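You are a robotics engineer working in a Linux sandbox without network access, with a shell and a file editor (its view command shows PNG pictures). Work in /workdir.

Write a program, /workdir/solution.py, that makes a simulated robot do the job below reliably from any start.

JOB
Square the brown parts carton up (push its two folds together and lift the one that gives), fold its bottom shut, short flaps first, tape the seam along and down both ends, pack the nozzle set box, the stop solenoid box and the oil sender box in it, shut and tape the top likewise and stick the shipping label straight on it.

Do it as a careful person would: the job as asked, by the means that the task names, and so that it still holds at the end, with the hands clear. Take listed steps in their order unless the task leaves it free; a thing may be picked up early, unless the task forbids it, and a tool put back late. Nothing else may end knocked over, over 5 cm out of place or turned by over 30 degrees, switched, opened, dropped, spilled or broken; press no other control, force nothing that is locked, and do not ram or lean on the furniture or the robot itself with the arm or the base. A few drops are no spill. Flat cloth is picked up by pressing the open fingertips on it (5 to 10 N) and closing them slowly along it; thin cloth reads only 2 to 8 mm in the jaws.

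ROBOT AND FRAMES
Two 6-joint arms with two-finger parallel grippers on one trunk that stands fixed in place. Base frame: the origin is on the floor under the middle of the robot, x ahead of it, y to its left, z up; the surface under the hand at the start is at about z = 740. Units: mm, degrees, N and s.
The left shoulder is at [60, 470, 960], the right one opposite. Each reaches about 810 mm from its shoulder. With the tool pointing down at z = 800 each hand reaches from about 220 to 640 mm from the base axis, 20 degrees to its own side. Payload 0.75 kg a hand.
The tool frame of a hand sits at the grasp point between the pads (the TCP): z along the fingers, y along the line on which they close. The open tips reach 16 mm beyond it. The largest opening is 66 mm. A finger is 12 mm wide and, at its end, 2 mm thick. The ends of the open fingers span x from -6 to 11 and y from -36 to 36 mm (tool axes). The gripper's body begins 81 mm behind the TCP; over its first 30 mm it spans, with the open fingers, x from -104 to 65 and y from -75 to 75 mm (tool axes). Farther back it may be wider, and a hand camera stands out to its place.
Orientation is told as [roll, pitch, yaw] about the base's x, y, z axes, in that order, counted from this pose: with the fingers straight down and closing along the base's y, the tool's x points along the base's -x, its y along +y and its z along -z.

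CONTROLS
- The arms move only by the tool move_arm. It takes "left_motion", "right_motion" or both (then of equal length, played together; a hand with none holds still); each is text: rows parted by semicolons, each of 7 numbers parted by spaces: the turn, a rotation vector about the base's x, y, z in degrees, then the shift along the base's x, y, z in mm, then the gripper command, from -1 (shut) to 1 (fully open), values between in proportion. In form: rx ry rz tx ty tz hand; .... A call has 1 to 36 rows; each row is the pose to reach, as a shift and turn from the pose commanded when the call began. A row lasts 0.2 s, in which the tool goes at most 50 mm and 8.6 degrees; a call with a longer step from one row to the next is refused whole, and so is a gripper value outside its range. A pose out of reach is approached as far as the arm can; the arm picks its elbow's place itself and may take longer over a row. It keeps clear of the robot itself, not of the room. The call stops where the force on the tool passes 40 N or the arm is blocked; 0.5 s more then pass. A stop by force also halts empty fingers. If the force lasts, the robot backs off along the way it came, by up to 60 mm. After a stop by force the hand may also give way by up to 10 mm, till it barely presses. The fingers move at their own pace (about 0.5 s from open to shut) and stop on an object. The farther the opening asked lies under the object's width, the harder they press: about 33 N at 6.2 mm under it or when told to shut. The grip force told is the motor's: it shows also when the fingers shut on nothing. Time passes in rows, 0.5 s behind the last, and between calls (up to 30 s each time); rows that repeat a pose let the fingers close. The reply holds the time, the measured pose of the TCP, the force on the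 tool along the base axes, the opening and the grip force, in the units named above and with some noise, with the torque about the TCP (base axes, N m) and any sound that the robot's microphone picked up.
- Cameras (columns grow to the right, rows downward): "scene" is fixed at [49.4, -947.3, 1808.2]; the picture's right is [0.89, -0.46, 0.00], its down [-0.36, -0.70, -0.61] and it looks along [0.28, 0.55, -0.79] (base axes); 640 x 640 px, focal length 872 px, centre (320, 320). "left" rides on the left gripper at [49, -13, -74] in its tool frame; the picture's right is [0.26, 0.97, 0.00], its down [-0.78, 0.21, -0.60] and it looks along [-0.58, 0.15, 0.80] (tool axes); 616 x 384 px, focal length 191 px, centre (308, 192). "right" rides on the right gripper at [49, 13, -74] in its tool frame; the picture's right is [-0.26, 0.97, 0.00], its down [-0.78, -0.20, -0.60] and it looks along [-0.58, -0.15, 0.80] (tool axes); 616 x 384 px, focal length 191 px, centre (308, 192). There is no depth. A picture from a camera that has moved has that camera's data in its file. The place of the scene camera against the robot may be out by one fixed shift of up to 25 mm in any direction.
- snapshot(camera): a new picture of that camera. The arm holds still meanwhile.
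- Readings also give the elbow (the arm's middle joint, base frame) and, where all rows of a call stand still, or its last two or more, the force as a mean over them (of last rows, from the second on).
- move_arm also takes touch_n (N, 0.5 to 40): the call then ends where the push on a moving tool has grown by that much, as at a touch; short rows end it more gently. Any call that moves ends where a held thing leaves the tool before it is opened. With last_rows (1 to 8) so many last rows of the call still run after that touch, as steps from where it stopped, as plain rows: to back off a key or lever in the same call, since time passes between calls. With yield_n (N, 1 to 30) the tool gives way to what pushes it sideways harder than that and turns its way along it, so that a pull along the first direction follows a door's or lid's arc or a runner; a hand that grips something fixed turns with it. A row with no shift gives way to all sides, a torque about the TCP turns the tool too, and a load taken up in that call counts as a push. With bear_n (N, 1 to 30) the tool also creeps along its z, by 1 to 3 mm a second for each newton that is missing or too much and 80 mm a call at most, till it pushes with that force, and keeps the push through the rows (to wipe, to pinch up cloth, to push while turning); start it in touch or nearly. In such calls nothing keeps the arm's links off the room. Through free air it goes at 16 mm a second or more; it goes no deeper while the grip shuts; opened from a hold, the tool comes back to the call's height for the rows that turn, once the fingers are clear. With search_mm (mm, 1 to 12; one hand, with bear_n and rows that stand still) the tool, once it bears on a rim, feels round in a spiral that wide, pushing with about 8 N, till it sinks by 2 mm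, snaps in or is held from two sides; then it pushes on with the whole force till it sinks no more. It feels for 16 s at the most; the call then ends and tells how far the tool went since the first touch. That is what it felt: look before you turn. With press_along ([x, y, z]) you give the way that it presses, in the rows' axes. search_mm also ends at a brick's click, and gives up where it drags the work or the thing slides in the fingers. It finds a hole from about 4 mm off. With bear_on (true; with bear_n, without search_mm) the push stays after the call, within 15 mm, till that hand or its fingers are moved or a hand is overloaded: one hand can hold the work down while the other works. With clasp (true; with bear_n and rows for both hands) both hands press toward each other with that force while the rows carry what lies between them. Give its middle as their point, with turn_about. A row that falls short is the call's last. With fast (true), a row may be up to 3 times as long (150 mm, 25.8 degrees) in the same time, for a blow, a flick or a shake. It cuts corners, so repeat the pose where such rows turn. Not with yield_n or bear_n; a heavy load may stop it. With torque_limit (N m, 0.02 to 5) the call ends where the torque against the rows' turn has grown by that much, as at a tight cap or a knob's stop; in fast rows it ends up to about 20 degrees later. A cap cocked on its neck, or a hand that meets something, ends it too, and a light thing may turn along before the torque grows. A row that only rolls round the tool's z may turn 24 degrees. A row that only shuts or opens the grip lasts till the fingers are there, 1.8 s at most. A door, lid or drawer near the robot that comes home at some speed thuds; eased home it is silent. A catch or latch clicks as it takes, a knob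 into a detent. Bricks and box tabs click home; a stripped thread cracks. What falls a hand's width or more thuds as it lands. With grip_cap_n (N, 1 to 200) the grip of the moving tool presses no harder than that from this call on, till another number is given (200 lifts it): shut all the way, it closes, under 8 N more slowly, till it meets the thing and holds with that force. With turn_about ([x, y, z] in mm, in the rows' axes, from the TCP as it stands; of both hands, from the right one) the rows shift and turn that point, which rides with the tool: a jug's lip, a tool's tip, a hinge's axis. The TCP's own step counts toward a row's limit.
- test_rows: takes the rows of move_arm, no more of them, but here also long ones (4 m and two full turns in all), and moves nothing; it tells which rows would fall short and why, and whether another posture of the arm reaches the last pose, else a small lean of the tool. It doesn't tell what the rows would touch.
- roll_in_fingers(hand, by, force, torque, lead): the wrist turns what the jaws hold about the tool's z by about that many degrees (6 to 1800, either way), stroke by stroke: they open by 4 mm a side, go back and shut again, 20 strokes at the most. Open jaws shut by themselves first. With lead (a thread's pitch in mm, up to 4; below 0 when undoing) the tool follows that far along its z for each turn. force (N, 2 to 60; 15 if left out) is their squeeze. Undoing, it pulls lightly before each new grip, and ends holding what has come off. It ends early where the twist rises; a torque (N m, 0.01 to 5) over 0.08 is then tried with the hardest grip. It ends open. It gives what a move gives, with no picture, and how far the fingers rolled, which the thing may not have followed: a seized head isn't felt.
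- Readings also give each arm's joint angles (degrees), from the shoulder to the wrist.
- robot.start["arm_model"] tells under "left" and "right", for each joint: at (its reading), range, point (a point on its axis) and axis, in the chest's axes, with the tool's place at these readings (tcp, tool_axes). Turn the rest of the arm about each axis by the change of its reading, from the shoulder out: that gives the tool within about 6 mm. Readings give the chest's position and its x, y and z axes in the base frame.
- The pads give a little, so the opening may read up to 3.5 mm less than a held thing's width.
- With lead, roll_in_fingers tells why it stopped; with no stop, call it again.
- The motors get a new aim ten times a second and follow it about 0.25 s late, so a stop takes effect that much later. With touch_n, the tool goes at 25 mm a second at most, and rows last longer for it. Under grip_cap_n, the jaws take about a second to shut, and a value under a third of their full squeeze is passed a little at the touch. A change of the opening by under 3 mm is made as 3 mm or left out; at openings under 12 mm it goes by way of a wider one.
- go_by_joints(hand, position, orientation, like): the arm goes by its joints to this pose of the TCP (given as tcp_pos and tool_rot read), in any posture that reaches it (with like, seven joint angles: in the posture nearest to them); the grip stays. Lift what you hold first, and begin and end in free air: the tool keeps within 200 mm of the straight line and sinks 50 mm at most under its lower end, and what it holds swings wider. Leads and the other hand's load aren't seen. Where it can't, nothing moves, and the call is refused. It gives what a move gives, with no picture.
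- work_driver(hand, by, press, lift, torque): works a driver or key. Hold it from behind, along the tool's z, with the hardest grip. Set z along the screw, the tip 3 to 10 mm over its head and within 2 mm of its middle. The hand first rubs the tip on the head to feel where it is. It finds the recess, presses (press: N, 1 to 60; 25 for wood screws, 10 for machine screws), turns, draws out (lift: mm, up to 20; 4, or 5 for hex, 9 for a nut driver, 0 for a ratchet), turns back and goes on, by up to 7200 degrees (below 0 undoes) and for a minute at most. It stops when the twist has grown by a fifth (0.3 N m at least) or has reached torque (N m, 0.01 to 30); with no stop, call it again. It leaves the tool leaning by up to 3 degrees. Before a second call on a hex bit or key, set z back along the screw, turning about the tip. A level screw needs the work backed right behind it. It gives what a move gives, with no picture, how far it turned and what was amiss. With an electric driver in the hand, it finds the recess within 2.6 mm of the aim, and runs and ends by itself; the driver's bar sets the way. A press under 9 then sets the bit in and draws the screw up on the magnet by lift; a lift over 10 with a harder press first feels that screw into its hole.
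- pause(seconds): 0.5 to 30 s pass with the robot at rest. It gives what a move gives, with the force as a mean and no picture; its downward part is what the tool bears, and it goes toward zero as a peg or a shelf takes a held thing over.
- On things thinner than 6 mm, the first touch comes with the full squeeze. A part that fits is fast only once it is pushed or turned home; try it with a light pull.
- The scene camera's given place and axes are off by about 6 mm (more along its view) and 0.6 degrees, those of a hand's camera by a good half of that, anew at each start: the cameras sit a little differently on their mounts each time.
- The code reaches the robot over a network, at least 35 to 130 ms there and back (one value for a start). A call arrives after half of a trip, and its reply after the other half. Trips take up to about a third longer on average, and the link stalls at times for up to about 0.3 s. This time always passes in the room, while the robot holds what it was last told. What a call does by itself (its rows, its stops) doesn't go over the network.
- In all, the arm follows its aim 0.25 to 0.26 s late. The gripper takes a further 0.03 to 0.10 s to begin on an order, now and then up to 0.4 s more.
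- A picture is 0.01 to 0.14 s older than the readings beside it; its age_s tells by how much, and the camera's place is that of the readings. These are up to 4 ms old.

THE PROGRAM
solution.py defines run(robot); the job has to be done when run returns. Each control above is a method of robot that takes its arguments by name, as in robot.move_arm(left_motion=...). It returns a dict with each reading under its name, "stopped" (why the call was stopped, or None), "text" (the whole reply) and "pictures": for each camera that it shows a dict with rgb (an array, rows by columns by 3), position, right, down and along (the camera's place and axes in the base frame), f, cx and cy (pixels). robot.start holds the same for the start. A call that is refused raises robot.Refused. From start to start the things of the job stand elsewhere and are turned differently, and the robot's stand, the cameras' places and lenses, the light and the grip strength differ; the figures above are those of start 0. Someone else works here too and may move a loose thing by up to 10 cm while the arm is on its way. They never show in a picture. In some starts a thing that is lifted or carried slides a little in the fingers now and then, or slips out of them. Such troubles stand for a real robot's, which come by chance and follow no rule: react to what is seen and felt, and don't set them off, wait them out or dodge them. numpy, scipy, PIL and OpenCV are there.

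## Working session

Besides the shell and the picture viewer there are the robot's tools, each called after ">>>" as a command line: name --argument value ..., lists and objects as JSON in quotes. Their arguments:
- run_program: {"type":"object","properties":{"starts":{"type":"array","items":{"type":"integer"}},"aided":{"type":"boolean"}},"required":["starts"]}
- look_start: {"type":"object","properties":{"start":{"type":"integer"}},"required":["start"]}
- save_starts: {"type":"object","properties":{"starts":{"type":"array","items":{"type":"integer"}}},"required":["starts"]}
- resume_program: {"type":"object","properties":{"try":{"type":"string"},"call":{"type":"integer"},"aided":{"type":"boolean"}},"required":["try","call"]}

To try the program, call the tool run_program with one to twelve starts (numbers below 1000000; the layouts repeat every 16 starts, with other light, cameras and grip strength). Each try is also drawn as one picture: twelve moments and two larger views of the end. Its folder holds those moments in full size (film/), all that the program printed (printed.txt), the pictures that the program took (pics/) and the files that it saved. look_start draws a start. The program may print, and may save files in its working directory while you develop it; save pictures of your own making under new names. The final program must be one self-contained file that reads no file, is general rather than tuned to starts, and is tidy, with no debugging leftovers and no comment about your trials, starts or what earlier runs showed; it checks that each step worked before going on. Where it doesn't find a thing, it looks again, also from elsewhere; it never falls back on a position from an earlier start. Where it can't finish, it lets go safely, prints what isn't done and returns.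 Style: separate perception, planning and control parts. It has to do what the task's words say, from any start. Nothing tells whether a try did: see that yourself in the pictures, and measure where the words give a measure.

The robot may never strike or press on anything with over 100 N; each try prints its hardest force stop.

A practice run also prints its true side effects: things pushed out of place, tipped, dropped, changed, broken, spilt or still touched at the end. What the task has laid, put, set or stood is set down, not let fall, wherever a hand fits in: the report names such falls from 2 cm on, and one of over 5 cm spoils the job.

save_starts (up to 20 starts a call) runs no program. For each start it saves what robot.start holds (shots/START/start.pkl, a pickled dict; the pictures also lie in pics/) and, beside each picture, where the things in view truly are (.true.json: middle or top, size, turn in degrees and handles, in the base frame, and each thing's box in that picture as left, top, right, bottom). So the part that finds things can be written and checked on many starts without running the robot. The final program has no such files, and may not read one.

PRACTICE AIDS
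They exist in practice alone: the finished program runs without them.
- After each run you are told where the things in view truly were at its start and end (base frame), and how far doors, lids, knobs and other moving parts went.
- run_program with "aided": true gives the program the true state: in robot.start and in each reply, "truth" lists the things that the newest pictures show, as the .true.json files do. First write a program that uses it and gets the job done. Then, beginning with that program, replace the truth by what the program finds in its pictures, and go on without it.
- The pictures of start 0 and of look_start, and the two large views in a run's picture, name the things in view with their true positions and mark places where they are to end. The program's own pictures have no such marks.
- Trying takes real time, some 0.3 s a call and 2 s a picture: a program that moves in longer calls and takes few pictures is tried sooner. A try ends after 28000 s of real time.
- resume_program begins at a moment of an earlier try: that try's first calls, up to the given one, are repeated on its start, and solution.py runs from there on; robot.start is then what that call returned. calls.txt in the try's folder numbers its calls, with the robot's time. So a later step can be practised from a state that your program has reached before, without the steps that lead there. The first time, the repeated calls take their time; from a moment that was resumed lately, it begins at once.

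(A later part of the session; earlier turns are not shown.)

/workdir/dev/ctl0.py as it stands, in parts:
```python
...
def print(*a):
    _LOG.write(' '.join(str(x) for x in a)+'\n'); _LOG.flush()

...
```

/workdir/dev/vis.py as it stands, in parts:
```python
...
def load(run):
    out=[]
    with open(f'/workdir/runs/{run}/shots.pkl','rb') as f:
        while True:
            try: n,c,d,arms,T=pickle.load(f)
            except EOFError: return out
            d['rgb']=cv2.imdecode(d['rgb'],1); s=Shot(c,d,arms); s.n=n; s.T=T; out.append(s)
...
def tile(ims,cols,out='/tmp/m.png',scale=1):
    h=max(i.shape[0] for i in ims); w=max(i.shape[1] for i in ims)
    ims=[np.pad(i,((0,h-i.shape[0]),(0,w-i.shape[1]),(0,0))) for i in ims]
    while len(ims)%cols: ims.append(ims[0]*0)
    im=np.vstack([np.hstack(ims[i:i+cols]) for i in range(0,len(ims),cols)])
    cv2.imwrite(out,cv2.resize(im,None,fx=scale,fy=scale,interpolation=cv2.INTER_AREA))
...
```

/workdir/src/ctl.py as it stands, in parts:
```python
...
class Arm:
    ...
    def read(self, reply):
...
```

>>> run_program --starts '[19,23,24,25,30,31,20,26,27,28]' --aided true

```text
start 19: the program did not end by itself; ended at 77 s after 62 calls; force stops 0; side effects: none; picture: runs/111_start19/film.png
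truly, at the start (base frame, mm): brown parts carton middle [437.0, -37.0, 742.0], turned -67.0 degrees; nozzle set box middle [332.0, 293.0, 756.0], turned 116.0 degrees; brown parts carton inside top [396.0, -55.0, 813.0], turned -67.0 degrees; stop solenoid box middle [436.0, 281.0, 762.0], turned -118.0 degrees; oil sender box middle [577.0, 84.0, 760.0], turned 177.0 degrees; shipping label middle [570.0, 246.0, 815.0], turned -113.0 degrees; brown parts carton left bottom flap middle [349.0, -42.0, 748.0], turned to 0.0 degrees (shut 90.0, open 0.0); brown parts carton front bottom flap middle [357.0, -72.0, 742.0], turned to 0.0 degrees (shut 90.0, open 0.0); brown parts carton back bottom flap middle [413.0, -200.0, 751.0], turned to 0.0 degrees (shut 90.0, open 0.0); brown parts carton left wall middle [425.0, -10.0, 748.0], turned to 2.0 degrees (shut 90.0, open 0.0); brown parts carton right bottom flap middle [429.0, -226.0, 744.0], turned to -0.0 degrees (shut 90.0, open 0.0); brown parts carton back wall middle [492.0, -166.0, 751.0], turned to 178.0 degrees (shut 90.0, open 0.0); brown parts carton right wall middle [504.0, -193.0, 744.0], turned to 2.0 degrees (shut 90.0, open 0.0); label feeder middle [601.0, 233.0, 777.0], turned -113.0 degrees; brown parts carton left top flap middle [500.0, 23.0, 748.0], turned to 0.0 degrees (shut 90.0, open 0.0); brown parts carton front top flap middle [516.0, -3.0, 742.0], turned to 0.0 degrees (shut 90.0, open 0.0)
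truly, at the end (base frame, mm): brown parts carton middle [375.0, -69.0, 742.0], turned -88.0 degrees; nozzle set box middle [332.0, 293.0, 756.0], turned 116.0 degrees; stop solenoid box middle [436.0, 281.0, 762.0], turned -118.0 degrees; oil sender box middle [466.0, 176.0, 760.0], turned 179.0 degrees; shipping label middle [570.0, 246.0, 815.0], turned -113.0 degrees; brown parts carton right wall middle [381.0, -239.0, 744.0], turned to 2.0 degrees (shut 90.0, open 0.0); brown parts carton left wall middle [374.0, -39.0, 748.0], turned to 2.0 degrees (shut 90.0, open 0.0); brown parts carton back wall middle [380.0, -209.0, 751.0], turned to 178.0 degrees (shut 90.0, open 0.0); brown parts carton right bottom flap middle [299.0, -242.0, 744.0], turned to 0.0 degrees (shut 90.0, open 0.0); blue tape gun middle [440.0, -383.0, 769.0], turned -1.0 degrees; brown parts carton left bottom flap middle [292.0, -42.0, 748.0], turned to 0.0 degrees (shut 90.0, open 0.0); brown parts carton left top flap middle [456.0, -36.0, 748.0], turned to 0.0 degrees (shut 90.0, open 0.0); brown parts carton back bottom flap middle [294.0, -212.0, 751.0], turned to 0.0 degrees (shut 90.0, open 0.0); brown parts carton back top flap middle [466.0, -206.0, 751.0], turned to 0.0 degrees (shut 90.0, open 0.0); brown parts carton front bottom flap middle [289.0, -72.0, 742.0], turned to 0.1 degrees (shut 90.0, open 0.0); brown parts carton front top flap middle [461.0, -66.0, 742.0], turned to 0.1 degrees (shut 90.0, open 0.0)
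truly, parts that move: brown parts carton left bottom flap turns from 90 (shut) to 0 (open) degrees: 0 at the start, 0 to 0 on the way, 0 at the end; brown parts carton front bottom flap turns from 90 (shut) to 0 (open) degrees: 0 at the start, 0 to 0.1 on the way, 0.1 at the end; brown parts carton back bottom flap turns from 90 (shut) to 0 (open) degrees: 0 at the start, 0 to 0 on the way, 0 at the end; brown parts carton left wall turns from 90 (shut) to 0 (open) degrees: 2 at the start, 2 to 2 on the way, 2 at the end; brown parts carton right bottom flap turns from 90 (shut) to 0 (open) degrees: -0 at the start, -0 to -0 on the way, 0 at the end; brown parts carton back wall turns from 90 (shut) to 0 (open) degrees: 178 at the start, 178 to 178 on the way, 178 at the end; brown parts carton right wall turns from 90 (shut) to 0 (open) degrees: 2 at the start, 2 to 2 on the way, 2 at the end; brown parts carton left top flap turns from 90 (shut) to 0 (open) degrees: 0 at the start, 0 to 0 on the way, 0 at the end

start 23: the program ran to its end; ended at 1079 s after 563 calls; force stops 0; side effects: none; picture: runs/111_start23/film.png
truly, at the start (base frame, mm): brown parts carton middle [354.0, -90.0, 742.0], turned -110.0 degrees; nozzle set box middle [349.0, 327.0, 756.0], turned -24.0 degrees; brown parts carton inside top [312.0, -75.0, 813.0], turned -110.0 degrees; stop solenoid box middle [309.0, 153.0, 762.0], turned -165.0 degrees; oil sender box middle [450.0, 103.0, 760.0], turned -131.0 degrees; shipping label middle [478.0, 259.0, 815.0], turned -107.0 degrees; brown parts carton left wall middle [365.0, -62.0, 748.0], turned to 2.0 degrees (shut 90.0, open 0.0); brown parts carton left bottom flap middle [287.0, -34.0, 748.0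], turned to 0.0 degrees (shut 90.0, open 0.0); brown parts carton front bottom flap middle [273.0, -61.0, 742.0], turned to 0.0 degrees (shut 90.0, open 0.0); brown parts carton left top flap middle [442.0, -89.0, 748.0], turned to 0.0 degrees (shut 90.0, open 0.0); brown parts carton front top flap middle [436.0, -119.0, 742.0], turned to 0.0 degrees (shut 90.0, open 0.0); brown parts carton back wall middle [307.0, -222.0, 751.0], turned to 178.0 degrees (shut 90.0, open 0.0); label feeder middle [510.0, 249.0, 777.0], turned -107.0 degrees; brown parts carton back bottom flap middle [226.0, -193.0, 751.0], turned to 0.0 degrees (shut 90.0, open 0.0); brown parts carton back top flap middle [389.0, -251.0, 751.0], turned to 0.0 degrees (shut 90.0, open 0.0); brown parts carton right wall middle [297.0, -250.0, 744.0], turned to 2.0 degrees (shut 90.0, open 0.0)
truly, at the end (base frame, mm): brown parts carton middle [381.0, -1.0, 792.0], turned -18.0 degrees; shipping label middle [372.0, -33.0, 845.0], turned -109.0 degrees; blue tape gun middle [451.0, -386.0, 769.0], turned 19.0 degrees; label feeder middle [510.0, 249.0, 777.0], turned -107.0 degrees; brown parts carton back top flap middle [351.0, -105.0, 843.0], turned to 90.0 degrees (shut 90.0, open 0.0); brown parts carton back wall middle [340.0, -139.0, 792.0], turned to 92.0 degrees (shut 90.0, open 0.0); brown parts carton right top flap middle [423.0, -92.0, 839.0], turned to 90.0 degrees (shut 90.0, open 0.0); brown parts carton left top flap middle [298.0, -48.0, 839.0], turned to 90.0 degrees (shut 90.0, open 0.0); brown parts carton right wall middle [457.0, -102.0, 792.0], turned to 88.0 degrees (shut 90.0, open 0.0); brown parts carton back bottom flap middle [351.0, -105.0, 742.0], turned to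 90.0 degrees (shut 90.0, open 0.0); brown parts carton front top flap middle [369.0, -35.0, 843.0], turned to 90.3 degrees (shut 90.0, open 0.0); brown parts carton left wall middle [264.0, -38.0, 792.0], turned to 88.0 degrees (shut 90.0, open 0.0)
truly, parts that move: brown parts carton left wall turns from 90 (shut) to 0 (open) degrees: 2 at the start, 2 to 135 on the way, 88 at the end; brown parts carton left bottom flap turns from 90 (shut) to 0 (open) degrees: 0 at the start, 0 to 172 on the way, 89.7 at the end; brown parts carton front bottom flap turns from 90 (shut) to 0 (open) degrees: 0 at the start, 0 to 90.8 on the way, 90.1 at the end; brown parts carton left top flap turns from 90 (shut) to 0 (open) degrees: 0 at the start, 0 to 136.3 on the way, 90 at the end; brown parts carton front top flap turns from 90 (shut) to 0 (open) degrees: 0 at the start, -115.6 to 90.8 on the way, 90.3 at the end; brown parts carton back wall turns from 90 (shut) to 0 (open) degrees: 178 at the start, 45 to 178 on the way, 92 at the end; brown parts carton back bottom flap turns from 90 (shut) to 0 (open) degrees: 0 at the start, 0 to 90.8 on the way, 90 at the end; brown parts carton back top flap turns from 90 (shut) to 0 (open) degrees: 0 at the start, -114 to 90.3 on the way, 90 at the end

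start 24: the program ran to its end; ended at 974 s after 515 calls; force stops 0; side effects: none; picture: runs/111_start24/film.png
truly, at the start (base frame, mm): brown parts carton middle [405.0, -137.0, 742.0], turned -68.0 degrees; nozzle set box middle [410.0, 57.0, 756.0], turned 6.0 degrees; brown parts carton inside top [363.0, -153.0, 813.0], turned -68.0 degrees; stop solenoid box middle [544.0, 20.0, 762.0], turned -85.0 degrees; oil sender box middle [438.0, 201.0, 760.0], turned -141.0 degrees; shipping label middle [554.0, 155.0, 815.0], turned -80.0 degrees; brown parts carton left wall middle [393.0, -109.0, 748.0], turned to 2.0 degrees (shut 90.0, open 0.0); brown parts carton left bottom flap middle [317.0, -140.0, 748.0], turned to 0.0 degrees (shut 90.0, open 0.0); brown parts carton front bottom flap middle [324.0, -169.0, 742.0], turned to 0.0 degrees (shut 90.0, open 0.0); brown parts carton back wall middle [457.0, -266.0, 751.0], turned to 178.0 degrees (shut 90.0, open 0.0); brown parts carton back bottom flap middle [377.0, -299.0, 751.0], turned to 0.0 degrees (shut 90.0, open 0.0); brown parts carton left top flap middle [470.0, -78.0, 748.0], turned to 0.0 degrees (shut 90.0, open 0.0); brown parts carton front top flap middle [485.0, -104.0, 742.0], turned to 0.0 degrees (shut 90.0, open 0.0); brown parts carton back top flap middle [537.0, -234.0, 751.0], turned to 0.0 degrees (shut 90.0, open 0.0); label feeder middle [586.0, 161.0, 777.0], turned -80.0 degrees; blue tape gun middle [458.0, -514.0, 769.0], turned 10.0 degrees
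truly, at the end (base frame, mm): brown parts carton middle [382.0, -1.0, 792.0], turned -16.0 degrees; shipping label middle [375.0, -36.0, 845.0], turned -107.0 degrees; blue tape gun middle [473.0, -513.0, 769.0], turned 9.0 degrees; brown parts carton back top flap middle [347.0, -103.0, 843.0], turned to 90.0 degrees (shut 90.0, open 0.0); brown parts carton back wall middle [337.0, -138.0, 792.0], turned to 88.4 degrees (shut 90.0, open 0.0); brown parts carton right top flap middle [423.0, -87.0, 839.0], turned to 90.0 degrees (shut 90.0, open 0.0); brown parts carton left top flap middle [296.0, -52.0, 839.0], turned to 90.0 degrees (shut 90.0, open 0.0); brown parts carton right wall middle [457.0, -98.0, 792.0], turned to 91.6 degrees (shut 90.0, open 0.0); brown parts carton front top flap middle [372.0, -35.0, 843.0], turned to 90.3 degrees (shut 90.0, open 0.0); label feeder middle [586.0, 161.0, 777.0], turned -80.0 degrees; brown parts carton left wall middle [262.0, -41.0, 792.0], turned to 91.6 degrees (shut 90.0, open 0.0)
truly, parts that move: brown parts carton left wall turns from 90 (shut) to 0 (open) degrees: 2 at the start, 2 to 135 on the way, 91.6 at the end; brown parts carton left bottom flap turns from 90 (shut) to 0 (open) degrees: 0 at the start, 0 to 172 on the way, 89.9 at the end; brown parts carton front bottom flap turns from 90 (shut) to 0 (open) degrees: 0 at the start, 0 to 90.6 on the way, 90.1 at the end; brown parts carton back wall turns from 90 (shut) to 0 (open) degrees: 178 at the start, 45 to 178 on the way, 88.4 at the end; brown parts carton back bottom flap turns from 90 (shut) to 0 (open) degrees: 0 at the start, 0 to 90.7 on the way, 90 at the end; brown parts carton left top flap turns from 90 (shut) to 0 (open) degrees: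 0 at the start, 0 to 132.8 on the way, 90 at the end; brown parts carton front top flap turns from 90 (shut) to 0 (open) degrees: 0 at the start, -112.2 to 90.7 on the way, 90.3 at the end; brown parts carton back top flap turns from 90 (shut) to 0 (open) degrees: 0 at the start, -114.3 to 90.3 on the way, 90 at the end

start 25: the simulator could not run this start; take another

start 30: the program ran to its end; ended at 1040 s after 552 calls; force stops 0; side effects: none; picture: runs/111_start30/film.png
truly, at the start (base frame, mm): brown parts carton middle [485.0, -197.0, 742.0], turned -71.0 degrees; nozzle set box middle [360.0, -23.0, 756.0], turned -163.0 degrees; brown parts carton inside top [443.0, -212.0, 813.0], turned -71.0 degrees; stop solenoid box middle [532.0, 26.0, 762.0], turned -20.0 degrees; oil sender box middle [333.0, 110.0, 760.0], turned -141.0 degrees; shipping label middle [432.0, 165.0, 815.0], turned -108.0 degrees; brown parts carton left bottom flap middle [397.0, -196.0, 748.0], turned to 0.0 degrees (shut 90.0, open 0.0); brown parts carton front bottom flap middle [404.0, -226.0, 742.0], turned to 0.0 degrees (shut 90.0, open 0.0); label feeder middle [463.0, 155.0, 777.0], turned -108.0 degrees; brown parts carton back bottom flap middle [450.0, -358.0, 751.0], turned to 0.0 degrees (shut 90.0, open 0.0); brown parts carton left wall middle [475.0, -169.0, 748.0], turned to 2.0 degrees (shut 90.0, open 0.0); brown parts carton right bottom flap middle [464.0, -385.0, 744.0], turned to -0.0 degrees (shut 90.0, open 0.0); brown parts carton back wall middle [532.0, -329.0, 751.0], turned to 178.0 degrees (shut 90.0, open 0.0); brown parts carton right wall middle [542.0, -358.0, 744.0], turned to 2.0 degrees (shut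 90.0, open 0.0); brown parts carton left top flap middle [553.0, -141.0, 748.0], turned to 0.0 degrees (shut 90.0, open 0.0); brown parts carton front top flap middle [567.0, -169.0, 742.0], turned to 0.0 degrees (shut 90.0, open 0.0)
truly, at the end (base frame, mm): brown parts carton middle [383.0, -2.0, 792.0], turned -20.0 degrees; shipping label middle [371.0, -41.0, 845.0], turned -106.0 degrees; label feeder middle [463.0, 155.0, 777.0], turned -108.0 degrees; brown parts carton back top flap middle [349.0, -105.0, 843.0], turned to 89.9 degrees (shut 90.0, open 0.0); brown parts carton back wall middle [337.0, -138.0, 792.0], turned to 91.3 degrees (shut 90.0, open 0.0); blue tape gun middle [495.0, -552.0, 769.0], turned 16.0 degrees; brown parts carton right top flap middle [422.0, -93.0, 839.0], turned to 90.0 degrees (shut 90.0, open 0.0); brown parts carton right wall middle [456.0, -104.0, 792.0], turned to 88.7 degrees (shut 90.0, open 0.0); brown parts carton front top flap middle [371.0, -36.0, 843.0], turned to 90.3 degrees (shut 90.0, open 0.0); brown parts carton left wall middle [264.0, -36.0, 792.0], turned to 88.7 degrees (shut 90.0, open 0.0)
truly, parts that move: brown parts carton left bottom flap turns from 90 (shut) to 0 (open) degrees: 0 at the start, 0 to 172 on the way, 89.7 at the end; brown parts carton front bottom flap turns from 90 (shut) to 0 (open) degrees: 0 at the start, 0 to 90.8 on the way, 90.1 at the end; brown parts carton back bottom flap turns from 90 (shut) to 0 (open) degrees: 0 at the start, 0 to 90.8 on the way, 90.1 at the end; brown parts carton left wall turns from 90 (shut) to 0 (open) degrees: 2 at the start, 2 to 135 on the way, 88.7 at the end; brown parts carton right bottom flap turns from 90 (shut) to 0 (open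) degrees: -0 at the start, -0 to 172 on the way, 89.7 at the end; brown parts carton back wall turns from 90 (shut) to 0 (open) degrees: 178 at the start, 45 to 178 on the way, 91.3 at the end; brown parts carton right wall turns from 90 (shut) to 0 (open) degrees: 2 at the start, 2 to 135 on the way, 88.7 at the end; brown parts carton left top flap turns from 90 (shut) to 0 (open) degrees: 0 at the start, 0 to 132.3 on the way, 90 at the end

start 31: the program ran to its end; ended at 839 s after 482 calls; force stops 0; side effects: none; picture: runs/111_start31/film.png
truly, at the start (base frame, mm): brown parts carton middle [410.0, -259.0, 742.0], turned -85.0 degrees; nozzle set box middle [376.0, 8.0, 756.0], turned 160.0 degrees; brown parts carton inside top [365.0, -263.0, 813.0], turned -85.0 degrees; stop solenoid box middle [298.0, -121.0, 762.0], turned -98.0 degrees; oil sender box middle [360.0, 148.0, 760.0], turned 133.0 degrees; shipping label middle [523.0, 23.0, 815.0], turned -91.0 degrees; brown parts carton left bottom flap middle [325.0, -236.0, 748.0], turned to 0.0 degrees (shut 90.0, open 0.0); brown parts carton front bottom flap middle [324.0, -266.0, 742.0], turned to 0.0 degrees (shut 90.0, open 0.0); brown parts carton left wall middle [407.0, -229.0, 748.0], turned to 2.0 degrees (shut 90.0, open 0.0); brown parts carton back bottom flap middle [335.0, -406.0, 751.0], turned to 0.0 degrees (shut 90.0, open 0.0); brown parts carton back wall middle [421.0, -398.0, 751.0], turned to 178.0 degrees (shut 90.0, open 0.0); brown parts carton left top flap middle [489.0, -222.0, 748.0], turned to 0.0 degrees (shut 90.0, open 0.0); brown parts carton right bottom flap middle [342.0, -435.0, 744.0], turned to -0.0 degrees (shut 90.0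, open 0.0); brown parts carton front top flap middle [496.0, -252.0, 742.0], turned to 0.0 degrees (shut 90.0, open 0.0); brown parts carton right wall middle [424.0, -429.0, 744.0], turned to 2.0 degrees (shut 90.0, open 0.0); brown parts carton back top flap middle [507.0, -391.0, 751.0], turned to 0.0 degrees (shut 90.0, open 0.0)
truly, at the end (base frame, mm): brown parts carton middle [385.0, -18.0, 792.0], turned -19.0 degrees; shipping label middle [523.0, 23.0, 815.0], turned -91.0 degrees; blue tape gun middle [525.0, -424.0, 767.0], turned -142.0 degrees; brown parts carton front top flap middle [377.0, -42.0, 869.0], turned to 44.1 degrees (shut 90.0, open 0.0); brown parts carton back top flap middle [348.0, -134.0, 871.0], turned to 37.7 degrees (shut 90.0, open 0.0); brown parts carton back wall middle [341.0, -155.0, 792.0], turned to 91.5 degrees (shut 90.0, open 0.0); brown parts carton left top flap middle [301.0, -64.0, 841.0], turned to 87.5 degrees (shut 90.0, open 0.0); label feeder middle [556.0, 22.0, 777.0], turned -91.0 degrees; brown parts carton right top flap middle [425.0, -109.0, 841.0], turned to 87.1 degrees (shut 90.0, open 0.0); brown parts carton left wall middle [267.0, -53.0, 792.0], turned to 88.5 degrees (shut 90.0, open 0.0); brown parts carton right wall middle [459.0, -120.0, 792.0], turned to 88.5 degrees (shut 90.0, open 0.0)
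truly, parts that move: brown parts carton left bottom flap turns from 90 (shut) to 0 (open) degrees: 0 at the start, 0 to 172 on the way, 89.7 at the end; brown parts carton front bottom flap turns from 90 (shut) to 0 (open) degrees: 0 at the start, -1.5 to 90.7 on the way, 90 at the end; brown parts carton left wall turns from 90 (shut) to 0 (open) degrees: 2 at the start, 2 to 135 on the way, 88.5 at the end; brown parts carton back bottom flap turns from 90 (shut) to 0 (open) degrees: 0 at the start, -1.5 to 90.7 on the way, 90 at the end; brown parts carton back wall turns from 90 (shut) to 0 (open) degrees: 178 at the start, 45 to 178 on the way, 91.5 at the end; brown parts carton left top flap turns from 90 (shut) to 0 (open) degrees: 0 at the start, 0 to 133.3 on the way, 87.5 at the end; brown parts carton right bottom flap turns from 90 (shut) to 0 (open) degrees: -0 at the start, -0 to 172 on the way, 89.7 at the end; brown parts carton front top flap turns from 90 (shut) to 0 (open) degrees: 0 at the start, -113.1 to 90.7 on the way, 44.1 at the end

start 20: the program ran to its end; ended at 1010 s after 552 calls; force stops 0; side effects: none; picture: runs/111_start20/film.png
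truly, at the start (base frame, mm): nozzle set box middle [404.0, 92.0, 756.0], turned 170.0 degrees; brown parts carton inside top [418.0, -213.0, 813.0], turned 12.0 degrees; stop solenoid box middle [458.0, 175.0, 762.0], turned 10.0 degrees; oil sender box middle [361.0, 333.0, 760.0], turned -40.0 degrees; shipping label middle [583.0, 225.0, 815.0], turned -80.0 degrees; brown parts carton left wall middle [380.0, -175.0, 748.0], turned to 2.0 degrees (shut 90.0, open 0.0); brown parts carton left bottom flap middle [397.0, -256.0, 748.0], turned to 0.0 degrees (shut 90.0, open 0.0); brown parts carton front bottom flap middle [427.0, -253.0, 742.0], turned to 0.0 degrees (shut 90.0, open 0.0); brown parts carton left top flap middle [363.0, -94.0, 748.0], turned to 0.0 degrees (shut 90.0, open 0.0); brown parts carton front top flap middle [392.0, -84.0, 742.0], turned to 0.0 degrees (shut 90.0, open 0.0); brown parts carton back wall middle [546.0, -140.0, 751.0], turned to 178.0 degrees (shut 90.0, open 0.0); brown parts carton back bottom flap middle [564.0, -225.0, 751.0], turned to 0.0 degrees (shut 90.0, open 0.0); brown parts carton back top flap middle [528.0, -56.0, 751.0], turned to 0.0 degrees (shut 90.0, open 0.0); label feeder middle [615.0, 231.0, 777.0], turned -80.0 degrees; blue tape gun middle [498.0, -456.0, 769.0], turned -12.0 degrees
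truly, at the end (base frame, mm): brown parts carton middle [401.0, 0.0, 792.0], turned -20.0 degrees; shipping label middle [384.0, -31.0, 845.0], turned -111.0 degrees; blue tape gun middle [511.0, -453.0, 769.0], turned -12.0 degrees; brown parts carton back top flap middle [359.0, -100.0, 843.0], turned to 90.0 degrees (shut 90.0, open 0.0); brown parts carton back wall middle [346.0, -133.0, 792.0], turned to 88.1 degrees (shut 90.0, open 0.0); brown parts carton right top flap middle [436.0, -88.0, 839.0], turned to 90.0 degrees (shut 90.0, open 0.0); brown parts carton left top flap middle [311.0, -45.0, 839.0], turned to 90.0 degrees (shut 90.0, open 0.0); label feeder middle [615.0, 230.0, 777.0], turned -80.0 degrees; brown parts carton front top flap middle [388.0, -34.0, 843.0], turned to 90.4 degrees (shut 90.0, open 0.0); brown parts carton right wall middle [469.0, -102.0, 792.0], turned to 91.9 degrees (shut 90.0, open 0.0); brown parts carton left wall middle [278.0, -31.0, 792.0], turned to 91.9 degrees (shut 90.0, open 0.0)
truly, parts that move: brown parts carton left wall turns from 90 (shut) to 0 (open) degrees: 2 at the start, 2 to 135 on the way, 91.9 at the end; brown parts carton left bottom flap turns from 90 (shut) to 0 (open) degrees: 0 at the start, 0 to 172 on the way, 89.7 at the end; brown parts carton front bottom flap turns from 90 (shut) to 0 (open) degrees: 0 at the start, 0 to 90.5 on the way, 90.1 at the end; brown parts carton left top flap turns from 90 (shut) to 0 (open) degrees: 0 at the start, 0 to 132.7 on the way, 90 at the end; brown parts carton front top flap turns from 90 (shut) to 0 (open) degrees: 0 at the start, -118.2 to 90.4 on the way, 90.4 at the end; brown parts carton back wall turns from 90 (shut) to 0 (open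) degrees: 178 at the start, 45 to 178 on the way, 88.1 at the end; brown parts carton back bottom flap turns from 90 (shut) to 0 (open) degrees: 0 at the start, 0 to 90.6 on the way, 90 at the end; brown parts carton back top flap turns from 90 (shut) to 0 (open) degrees: 0 at the start, -116.2 to 90.3 on the way, 90 at the end

start 26: the program ran to its end; ended at 1121 s after 640 calls; force stops 0; side effects: pk label is still touched; picture: runs/111_start26/film.png
truly, at the start (base frame, mm): brown parts carton middle [415.0, -198.0, 742.0], turned -91.0 degrees; nozzle set box middle [314.0, 136.0, 756.0], turned -58.0 degrees; brown parts carton inside top [370.0, -197.0, 813.0], turned -91.0 degrees; stop solenoid box middle [366.0, 9.0, 762.0], turned 155.0 degrees; oil sender box middle [564.0, -2.0, 760.0], turned 101.0 degrees; shipping label middle [488.0, 113.0, 815.0], turned -56.0 degrees; brown parts carton back top flap middle [498.0, -339.0, 751.0], turned to 0.0 degrees (shut 90.0, open 0.0); brown parts carton back wall middle [412.0, -338.0, 751.0], turned to 178.0 degrees (shut 90.0, open 0.0); brown parts carton right top flap middle [494.0, -369.0, 744.0], turned to -0.0 degrees (shut 90.0, open 0.0); label feeder middle [516.0, 132.0, 777.0], turned -56.0 degrees; brown parts carton right wall middle [412.0, -368.0, 744.0], turned to 2.0 degrees (shut 90.0, open 0.0); brown parts carton back bottom flap middle [326.0, -336.0, 751.0], turned to 0.0 degrees (shut 90.0, open 0.0); brown parts carton right bottom flap middle [329.0, -366.0, 744.0], turned to -0.0 degrees (shut 90.0, open 0.0); brown parts carton front top flap middle [501.0, -199.0, 742.0], turned to 0.0 degrees (shut 90.0, open 0.0); brown parts carton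 left top flap middle [498.0, -169.0, 748.0], turned to 0.0 degrees (shut 90.0, open 0.0); brown parts carton left wall middle [415.0, -168.0, 748.0], turned to 2.0 degrees (shut 90.0, open 0.0)
truly, at the end (base frame, mm): brown parts carton middle [397.0, -4.0, 792.0], turned -21.0 degrees; shipping label middle [405.0, 272.0, 985.0], turned 103.0 degrees; blue tape gun middle [445.0, -531.0, 769.0], turned 1.0 degrees; label feeder middle [516.0, 132.0, 777.0], turned -55.0 degrees; brown parts carton front top flap middle [384.0, -37.0, 843.0], turned to 90.3 degrees (shut 90.0, open 0.0); brown parts carton left top flap middle [313.0, -47.0, 839.0], turned to 90.0 degrees (shut 90.0, open 0.0); brown parts carton back top flap middle [364.0, -107.0, 843.0], turned to 90.1 degrees (shut 90.0, open 0.0); brown parts carton back wall middle [351.0, -140.0, 792.0], turned to 92.6 degrees (shut 90.0, open 0.0); brown parts carton left wall middle [279.0, -36.0, 792.0], turned to 87.4 degrees (shut 90.0, open 0.0); brown parts carton right top flap middle [435.0, -97.0, 839.0], turned to 90.0 degrees (shut 90.0, open 0.0); brown parts carton right wall middle [469.0, -109.0, 792.0], turned to 87.4 degrees (shut 90.0, open 0.0)
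truly, parts that move: brown parts carton back top flap turns from 90 (shut) to 0 (open) degrees: 0 at the start, -117.4 to 90.3 on the way, 90.1 at the end; brown parts carton back wall turns from 90 (shut) to 0 (open) degrees: 178 at the start, 45 to 178 on the way, 92.6 at the end; brown parts carton right top flap turns from 90 (shut) to 0 (open) degrees: -0 at the start, -0 to 130.2 on the way, 90 at the end; brown parts carton right wall turns from 90 (shut) to 0 (open) degrees: 2 at the start, 2 to 135 on the way, 87.4 at the end; brown parts carton back bottom flap turns from 90 (shut) to 0 (open) degrees: 0 at the start, 0 to 90.6 on the way, 90 at the end; brown parts carton right bottom flap turns from 90 (shut) to 0 (open) degrees: -0 at the start, -0 to 172 on the way, 89.7 at the end; brown parts carton front top flap turns from 90 (shut) to 0 (open) degrees: 0 at the start, -111.7 to 90.6 on the way, 90.3 at the end; brown parts carton left top flap turns from 90 (shut) to 0 (open) degrees: 0 at the start, 0 to 131.1 on the way, 90 at the end

start 27: the program ran to its end; ended at 1307 s after 678 calls; force stops 0; side effects: none; picture: runs/111_start27/film.png
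truly, at the start (base frame, mm): brown parts carton middle [395.0, -170.0, 742.0], turned -96.0 degrees; nozzle set box middle [367.0, 68.0, 756.0], turned 111.0 degrees; brown parts carton inside top [350.0, -165.0, 813.0], turned -96.0 degrees; stop solenoid box middle [570.0, -69.0, 762.0], turned -94.0 degrees; oil sender box middle [401.0, 187.0, 760.0], turned -180.0 degrees; shipping label middle [493.0, 116.0, 815.0], turned -82.0 degrees; brown parts carton left wall middle [398.0, -140.0, 748.0], turned to 2.0 degrees (shut 90.0, open 0.0); brown parts carton left top flap middle [480.0, -149.0, 748.0], turned to 0.0 degrees (shut 90.0, open 0.0); brown parts carton front top flap middle [481.0, -179.0, 742.0], turned to 0.0 degrees (shut 90.0, open 0.0); brown parts carton back wall middle [380.0, -309.0, 751.0], turned to 178.0 degrees (shut 90.0, open 0.0); brown parts carton back top flap middle [466.0, -318.0, 751.0], turned to 0.0 degrees (shut 90.0, open 0.0); brown parts carton left bottom flap middle [316.0, -132.0, 748.0], turned to 0.0 degrees (shut 90.0, open 0.0); brown parts carton front bottom flap middle [309.0, -161.0, 742.0], turned to 0.0 degrees (shut 90.0, open 0.0); brown parts carton right wall middle [377.0, -339.0, 744.0], turned to 2.0 degrees (shut 90.0, open 0.0); brown parts carton back bottom flap middle [294.0, -300.0, 751.0], turned to 0.0 degrees (shut 90.0, open 0.0); brown parts carton right top flap middle [459.0, -348.0, 744.0], turned to -0.0 degrees (shut 90.0, open 0.0)
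truly, at the end (base frame, mm): shipping label middle [380.0, -32.0, 845.0], turned -105.0 degrees; brown parts carton back top flap middle [355.0, -104.0, 843.0], turned to 89.9 degrees (shut 90.0, open 0.0); brown parts carton back wall middle [345.0, -138.0, 792.0], turned to 91.1 degrees (shut 90.0, open 0.0); blue tape gun middle [414.0, -614.0, 769.0], turned -1.0 degrees; brown parts carton left top flap middle [300.0, -50.0, 839.0], turned to 90.0 degrees (shut 90.0, open 0.0); label feeder middle [526.0, 120.0, 777.0], turned -82.0 degrees; brown parts carton front top flap middle [373.0, -34.0, 843.0], turned to 90.3 degrees (shut 90.0, open 0.0); brown parts carton left wall middle [266.0, -41.0, 792.0], turned to 88.9 degrees (shut 90.0, open 0.0)
truly, parts that move: brown parts carton left wall turns from 90 (shut) to 0 (open) degrees: 2 at the start, 2 to 135 on the way, 88.9 at the end; brown parts carton left top flap turns from 90 (shut) to 0 (open) degrees: 0 at the start, 0 to 133.4 on the way, 90 at the end; brown parts carton front top flap turns from 90 (shut) to 0 (open) degrees: 0 at the start, -111.4 to 90.4 on the way, 90.3 at the end; brown parts carton back wall turns from 90 (shut) to 0 (open) degrees: 178 at the start, 45 to 178 on the way, 91.1 at the end; brown parts carton back top flap turns from 90 (shut) to 0 (open) degrees: 0 at the start, -118.3 to 90.3 on the way, 89.9 at the end; brown parts carton left bottom flap turns from 90 (shut) to 0 (open) degrees: 0 at the start, 0 to 172 on the way, 89.9 at the end; brown parts carton front bottom flap turns from 90 (shut) to 0 (open) degrees: 0 at the start, -0.1 to 90.8 on the way, 90.1 at the end; brown parts carton right wall turns from 90 (shut) to 0 (open) degrees: 2 at the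 start, 2 to 135 on the way, 88.9 at the end

start 28: the program ran to its end; ended at 1301 s after 663 calls; force stops 0; side effects: none; picture: runs/111_start28/film.png
truly, at the start (base frame, mm): brown parts carton middle [381.0, -182.0, 742.0], turned -68.0 degrees; nozzle set box middle [333.0, 160.0, 756.0], turned 102.0 degrees; brown parts carton inside top [339.0, -199.0, 813.0], turned -68.0 degrees; stop solenoid box middle [358.0, 10.0, 762.0], turned -140.0 degrees; oil sender box middle [544.0, -42.0, 760.0], turned 93.0 degrees; shipping label middle [458.0, 110.0, 815.0], turned -100.0 degrees; brown parts carton back wall middle [433.0, -311.0, 751.0], turned to 178.0 degrees (shut 90.0, open 0.0); brown parts carton back bottom flap middle [353.0, -344.0, 751.0], turned to 0.0 degrees (shut 90.0, open 0.0); brown parts carton right wall middle [445.0, -340.0, 744.0], turned to 2.0 degrees (shut 90.0, open 0.0); brown parts carton right bottom flap middle [368.0, -370.0, 744.0], turned to -0.0 degrees (shut 90.0, open 0.0); brown parts carton back top flap middle [513.0, -279.0, 751.0], turned to 0.0 degrees (shut 90.0, open 0.0); brown parts carton right top flap middle [521.0, -308.0, 744.0], turned to -0.0 degrees (shut 90.0, open 0.0); blue tape gun middle [447.0, -523.0, 769.0], turned 31.0 degrees; brown parts carton front bottom flap middle [301.0, -214.0, 742.0], turned to 0.0 degrees (shut 90.0, open 0.0); brown parts carton left wall middle [369.0, -154.0, 748.0], turned to 2.0 degrees (shut 90.0, open 0.0); brown parts carton left bottom flap middle [293.0, -185.0, 748.0], turned to 0.0 degrees (shut 90.0, open 0.0)
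truly, at the end (base frame, mm): brown parts carton middle [390.0, -1.0, 792.0], turned -19.0 degrees; shipping label middle [380.0, -37.0, 845.0], turned -106.0 degrees; blue tape gun middle [453.0, -527.0, 769.0], turned 31.0 degrees; brown parts carton back top flap middle [360.0, -105.0, 843.0], turned to 90.0 degrees (shut 90.0, open 0.0); brown parts carton back wall middle [348.0, -139.0, 792.0], turned to 92.3 degrees (shut 90.0, open 0.0); brown parts carton right top flap middle [431.0, -93.0, 839.0], turned to 90.0 degrees (shut 90.0, open 0.0); label feeder middle [491.0, 105.0, 777.0], turned -100.0 degrees; brown parts carton left top flap middle [307.0, -47.0, 839.0], turned to 90.0 degrees (shut 90.0, open 0.0); brown parts carton right wall middle [465.0, -103.0, 792.0], turned to 87.6 degrees (shut 90.0, open 0.0); brown parts carton front top flap middle [378.0, -35.0, 843.0], turned to 90.3 degrees (shut 90.0, open 0.0); brown parts carton left wall middle [273.0, -37.0, 792.0], turned to 87.6 degrees (shut 90.0, open 0.0)
truly, parts that move: brown parts carton back wall turns from 90 (shut) to 0 (open) degrees: 178 at the start, 45 to 178 on the way, 92.3 at the end; brown parts carton back bottom flap turns from 90 (shut) to 0 (open) degrees: 0 at the start, 0 to 90.6 on the way, 90 at the end; brown parts carton right wall turns from 90 (shut) to 0 (open) degrees: 2 at the start, 2 to 135 on the way, 87.6 at the end; brown parts carton right bottom flap turns from 90 (shut) to 0 (open) degrees: -0 at the start, -0 to 172 on the way, 89.7 at the end; brown parts carton back top flap turns from 90 (shut) to 0 (open) degrees: 0 at the start, -114.6 to 90.3 on the way, 90 at the end; brown parts carton right top flap turns from 90 (shut) to 0 (open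) degrees: -0 at the start, -0 to 130.2 on the way, 90 at the end; brown parts carton front bottom flap turns from 90 (shut) to 0 (open) degrees: 0 at the start, 0 to 90.7 on the way, 90.1 at the end; brown parts carton left wall turns from 90 (shut) to 0 (open) degrees: 2 at the start, 2 to 135 on the way, 87.6 at the end
```

```bash
cd /workdir; python3 dev/sum.py 111 -b; cat runs/111_start19/printed.txt | tail -5; tail -3 runs/111_start19/calls.txt; ls runs | grep 111; tail -5 runs/111_start19/log.txt
```

```text
--- 19 ck1 @20 t=14.1 square_carton 
--- 20 ck17 @552 t=1009.8 END [1]MISHAP#84 the fold doesn't give < square_carton:1984 crack_open:1947; [5]STOP#207 None ["right OOR: row 3 (row 3: the arm can't take that pose from this posture; short by 9.0 mm and 4; [7]IKWARN#250 right [ 48.  52.  25.   3. 101. -16.] 5; [10]MISHAP#310 the left hand doesn't hold what it should < take_box:1826 check_grip:1688; [10]#326 is_packed stop False nozz(-49,3,-82)y-2t0; [11]#401 is_packed oil True nozz(-50,5,-82)y-1t0 stop(63,26,-74)y7t0 oil (6,6,-80)y0t0; [12]STOP#406 r12 (left hand): the held thing left the tool; the comma []; [14]STOP#462 None ["right OOR: row 3 (row 3: the arm can't take that pose from this posture; short by 18.0 mm and ; [15]# T6,41,0 y-0 t0;
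--- 23 ck17 @563 t=1078.6 END [6]STOP#255 None ["right OOR: row 11 (row 11: the arm can't take that pose from this posture; short by 5.0 mm and; [7]IKWARN#268 right [ 50.  52.  26.  -3. 103. -22.] 5; [11]#391 is_packed oil True nozz(-64,-1,-82)y-1t0 stop(58,1,-74)y0t0 oil (-8,-1,-80)y0t0; [12]STOP#396 r10 (left hand): the held thing left the tool; the comma []; [12]STOP#398 r6 (right hand): the held thing left the tool; the comma []; [15]# T-5,39,0 y-1 t0;
--- 24 ck17 @515 t=974.1 END [1]MISHAP#88 the fold doesn't give < square_carton:1984 crack_open:1947; [7]IKWARN#258 right [ 50.  52.  26.  -2. 102. -22.] 5; [11]#360 is_packed oil True nozz(-63,12,-82)y-2t0 stop(59,1,-74)y5t0 oil (-8,1,-80)y0t0; [12]STOP#365 r10 (left hand): the held thing left the tool; the comma []; [15]# T4,37,0 y-0 t0;
--- 25 ck0 @0 t=0.0 survey 
--- 26 ck15 @506 t=967.1 stick_label [6]STOP#255 None ["right OOR: row 11 (row 11: the arm can't take that pose from this posture; short by 4.0 mm and; [7]IKWARN#268 right [ 48.  51.  26.   2. 102. -20.] 5; [10]MISHAP#323 a finger has landed on the stop solenoid box < pack:2278 take_box:1824; [10]#339 is_packed stop False nozz(-57,14,-82)y-3t0; [10]MISHAP#345 a finger has landed on the stop solenoid box < pack:2278 take_box:1824; [10]#361 is_packed stop False nozz(-57,14,-82)y-3t0; [11]#416 is_packed oil True nozz(-58,13,-82)y-2t0 stop(61,-2,-74)y3t0 oil (-6,2,-80)y0t1; [15]MISHAP#547 the label isn't in the hand < stick_label:2345 aim_label:2315; [15]#560 stuck_label None; [15]#564 stuck_label None; [15]#568 stuck_label None; [15]UNFINISHED the label is nowhere to be seen;
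--- 27 ck17 @678 t=1306.8 END [5]#221 is_taped False; [5]STOP#258 None ["right OOR: row 3 (row 3: the arm can't take that pose from this posture; short by 16.0 mm and ; [7]IKWARN#315 right [ 50.  52.  26.  -1. 102. -21.] 5; [11]#420 is_packed oil True nozz(-61,13,-82)y-2t0 stop(57,-4,-74)y2t0 oil (-9,-2,-80)y0t1; [12]STOP#425 r8 (left hand): the held thing left the tool; the comman []; [12]STOP#426 r4 (right hand): the held thing left the tool; the comma []; [14]STOP#483 None ["right OOR: row 3 (row 3: the arm can't take that pose from this posture; short by 17.0 mm and ; [14]#519 is_taped False; [15]# T4,41,0 y0 t0;
--- 28 ck17 @663 t=1300.8 END [1]MISHAP#64 the right hand doesn't hold what it should < take_box:1826 check_grip:1688; [1]MISHAP#139 the fold doesn't give < square_carton:1984 crack_open:1947; [5]#283 is_taped False; [6]STOP#367 None ["right OOR: row 12 (row 12: the arm can't take that pose from this posture; short by 4.0 mm and; [9]IKWARN#410 left [ 57.  53.  26.  19. 110. 143.] 5; [9]IKWARN#418 left [ 57.  53.  26.  19. 110. 143.] 5; [11]#484 is_packed oil True nozz(-60,13,-82)y-3t0 stop(57,3,-74)y2t0 oil (-6,3,-80)y0t1; [12]STOP#490 r11 (right hand): the held thing left the tool; the comm []; [15]# T-4,38,0 y3 t0;
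--- 30 ck17 @552 t=1039.5 END [1]MISHAP#30 the left hand doesn't hold what it should < take_box:1826 check_grip:1688; [5]STOP#238 None ["right OOR: row 3 (row 3: the arm can't take that pose from this posture; short by 10.0 mm and ; [7]IKWARN#283 right [ 50.  52.  26.  -2. 102. -21.] 5; [11]#390 is_packed oil True nozz(-59,4,-82)y-1t0 stop(59,1,-74)y0t0 oil (-6,-6,-80)y0t0; [15]# T1,30,0 y4 t0;
--- 31 ck14 @409 t=762.1 tape_seam [3]IKWARN#157 left [ 67.  47.  25.   7.  97. -38.] 5; [5]STOP#221 r8 (right hand): the held thing left the tool; the comma []; [5]SND#221 thud; [5]MISHAP#224 the right hand doesn't hold what it should < lay_gun:1880 check_grip:1688; [5]MISHAP#224 the right hand doesn't hold what it should < put_gun_down:2199 check_grip:1688; [11]#367 is_packed oil True nozz(-58,14,-82)y-4t0 stop(59,1,-74)y-1t0 oil (-4,-2,-80)y0t0; [12]STOP#372 r12 (left hand): the held thing left the tool; the comma []; [12]STOP#373 r6 (right hand): the held thing left the tool; the comma []; [14]IKWARN#417 right [ -66.   50.   37.   27.  128. -140.] 16; [14]UNFINISHED the tape gun is nowhere to be seen;
60 74.9 s snapshot
61 75.3 s snapshot
62 76.6 s move_arm
111_start19
111_start20
111_start23
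111_start24
111_start25
111_start26
111_start27
111_start28
111_start30
111_start31
#30 take_box oil l/0/-30/0/0 w39
#40 locate oil 462,174,179 err -4,-2,0
#45 glance carton left right 432,-38,-67 err -5,-1,0
#56 locate carton 370,-70,-88 err -5,-1,-0
#61 glance carton left right 370,-70,-88 err -5,-1,-0
```

```bash
cd /workdir && ls -la runs/111_start19 runs/111_start25; cat runs/111_start19/printed.txt; cat runs/111_start25/printed.txt runs/111_start25/calls.txt; free -m; df -h /workdir | tail -1; du -sh runs; python3 dev/sum.py 111 31 -k 5-5;  python3 dev/sum.py 111 31 -k 14; python3 dev/sum.py 111 26 -k 15
```

```text
runs/111_start19:
total 13308
drwxr-xr-x   4 agent agent     4096 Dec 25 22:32 .
drwxr-xr-x 156 agent agent     4096 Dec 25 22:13 ..
-rw-r--r--   1 agent agent     1157 Jan  1  1970 calls.txt
-rw-r--r--   1 agent agent     2096 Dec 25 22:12 ck0.pkl
-rw-r--r--   1 agent agent     3671 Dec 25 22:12 ck1.pkl
drwxr-xr-x   2 agent agent     4096 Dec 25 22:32 film
-rw-r--r--   1 agent agent  1250846 Jan  1  1970 film.png
-rw-r--r--   1 agent agent      572 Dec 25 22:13 log.txt
drwxr-xr-x   2 agent agent     4096 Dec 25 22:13 pics
-rw-r--r--   1 agent agent        0 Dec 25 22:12 printed.txt
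-rw-r--r--   1 agent agent 12215299 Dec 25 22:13 shots.pkl
-rw-r--r--   1 agent agent   122145 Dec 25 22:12 solution.py

runs/111_start25:
total 5532
drwxr-xr-x   4 agent agent    4096 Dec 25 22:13 .
drwxr-xr-x 156 agent agent    4096 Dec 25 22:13 ..
drwxr-xr-x   2 agent agent    4096 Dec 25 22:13 .link
-rw-r--r--   1 agent agent    2096 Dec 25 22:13 ck0.pkl
-rw-r--r--   1 agent agent      23 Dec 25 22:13 log.txt
drwxr-xr-x   2 agent agent    4096 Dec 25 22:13 pics
-rw-r--r--   1 agent agent       0 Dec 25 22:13 printed.txt
-rw-r--r--   1 agent agent 5513510 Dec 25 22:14 shots.pkl
-rw-r--r--   1 agent agent  122145 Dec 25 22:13 solution.py
               total        used        free      shared  buff/cache   available
Mem:            3984         364        3538          13         313        3619
Swap:              0           0           0
/dev/vda        252G  6.6G   75G   9% /
5.1G	runs
--- 31 ck14 @409 t=762.1 tape_seam 
[5@173] #177 locate tape 390,-685,5 err 0,-3,-1; #194 held_gun -4,1,4,0,1,0; #198 press l lag14 depth14 F16; SND#200 rip, rip; #205 press l lag14 depth14 F18; SND#209 rip, rip, rip, rip, rip; SND#211 rip, rip, snap; STOP#221 r8 (right hand): the held thing left the tool; the comma []; SND#221 thud; MISHAP#224 the right hand doesn't hold what it should < lay_gun:1880 check_grip:1688; MISHAP#224 the right hand doesn't hold what it should < put_gun_down:2199 check_grip:1688; #233 361,-88,-22,104,85,88,105 T364,-86,-23 b90 f91 l98 r97 w89; #238 is_taped True;
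--- 31 ck14 @409 t=762.1 tape_seam 
[14@409] IKWARN#417 right [ -66.   50.   37.   27.  128. -140.] 16; UNFINISHED the tape gun is nowhere to be seen;
--- 26 ck15 @506 t=967.1 stick_label 
[15@506] #511 locate label 488,114,35 err -1,1,-0; #511 label_hold 8,25; MISHAP#547 the label isn't in the hand < stick_label:2345 aim_label:2315; #556 374,-74,-21,105,90,88,117 T374,-72,-19 b90 f90 l90 r90 w87; #560 stuck_label None; #564 stuck_label None; #568 stuck_label None; UNFINISHED the label is nowhere to be seen;cat: runs/111_start25/calls.txt: No such file or directory
```

```bash
cd /workdir && dmesg 2>/dev/null | tail -5; sed -n '/ck5/,/ck6/p' runs/111_start31/log.txt | tail -12 | cut -c1-250; sed -n 214,226p runs/111_start31/calls.txt; cat > /tmp/a.py <<'EOF'
exec(open('/workdir/dev/vis.py').read())
S=load('111_start31')
sh=[s for s in S if 230<s.n<=233]
print([s.T.get('blue tape gun') for s in sh][-1])
S2=load('111_start26')
s2=[s for s in S2 if 520<s.n<=547]; print([(s.n,s.camera) for s in s2])
for s in s2:
    t=s.T.get('shipping label'); print(s.n,t and (t['centre'],t['yaw'],t['tilt']))
tile([s.data['rgb'][:,:,::-1] for s in sh[2:]+[s for s in S if 411<s.n<=413][:1]+[s for s in S if 411<s.n<=413][1:2]]+[s.data['rgb'][:,:,::-1] for s in s2[:3]],3)
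EOF
python3 /tmp/a.py
```

```text
  SND#202 ['heard: rip']
#205 press l lag14 depth14 F18
  SND#209 ['heard: rip, rip, rip, rip, rip']
  SND#210 ['heard: rip']
  SND#211 ['heard: rip, rip, snap']
  STOP#221 stopped in row 8 (right hand): the held thing left the tool; the comma []
  SND#221 ['heard: thud']
  MISHAP#224 the right hand doesn't hold what it should < lay_gun:1880 check_grip:1688
  MISHAP#224 the right hand doesn't hold what it should < put_gun_down:2199 check_grip:1688
#233 sees_standing 361,-88,-22,104,85,88,105 true 364,-86,-23 b90 f91 l98 r97 w89
#238 is_taped True 
== ck6 @238 t=437.2 tip_over
214 397.8 s move_arm
215 401.9 s move_arm
216 403.1 s move_arm
217 406.4 s move_arm
218 408.2 s move_arm
219 410.8 s move_arm
220 412.4 s move_arm
221 414.6 s move_arm
222 417.9 s move_arm
223 419.5 s move_arm
224 421.4 s move_arm
225 422.8 s move_arm
226 424.8 s move_arm
None
[(533, 'right'), (534, 'scene'), (540, 'right'), (541, 'scene'), (546, 'right'), (547, 'scene')]
533 ([332.0, -63.0, 874.0], -178.0, 19)
534 ([332.0, -63.0, 874.0], -178.0, 19)
540 ([334.0, -62.0, 875.0], -178.0, 19)
541 ([334.0, -62.0, 876.0], -178.0, 19)
546 ([336.0, -61.0, 873.0], -177.0, 20)
547 ([336.0, -61.0, 873.0], -177.0, 20)
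```

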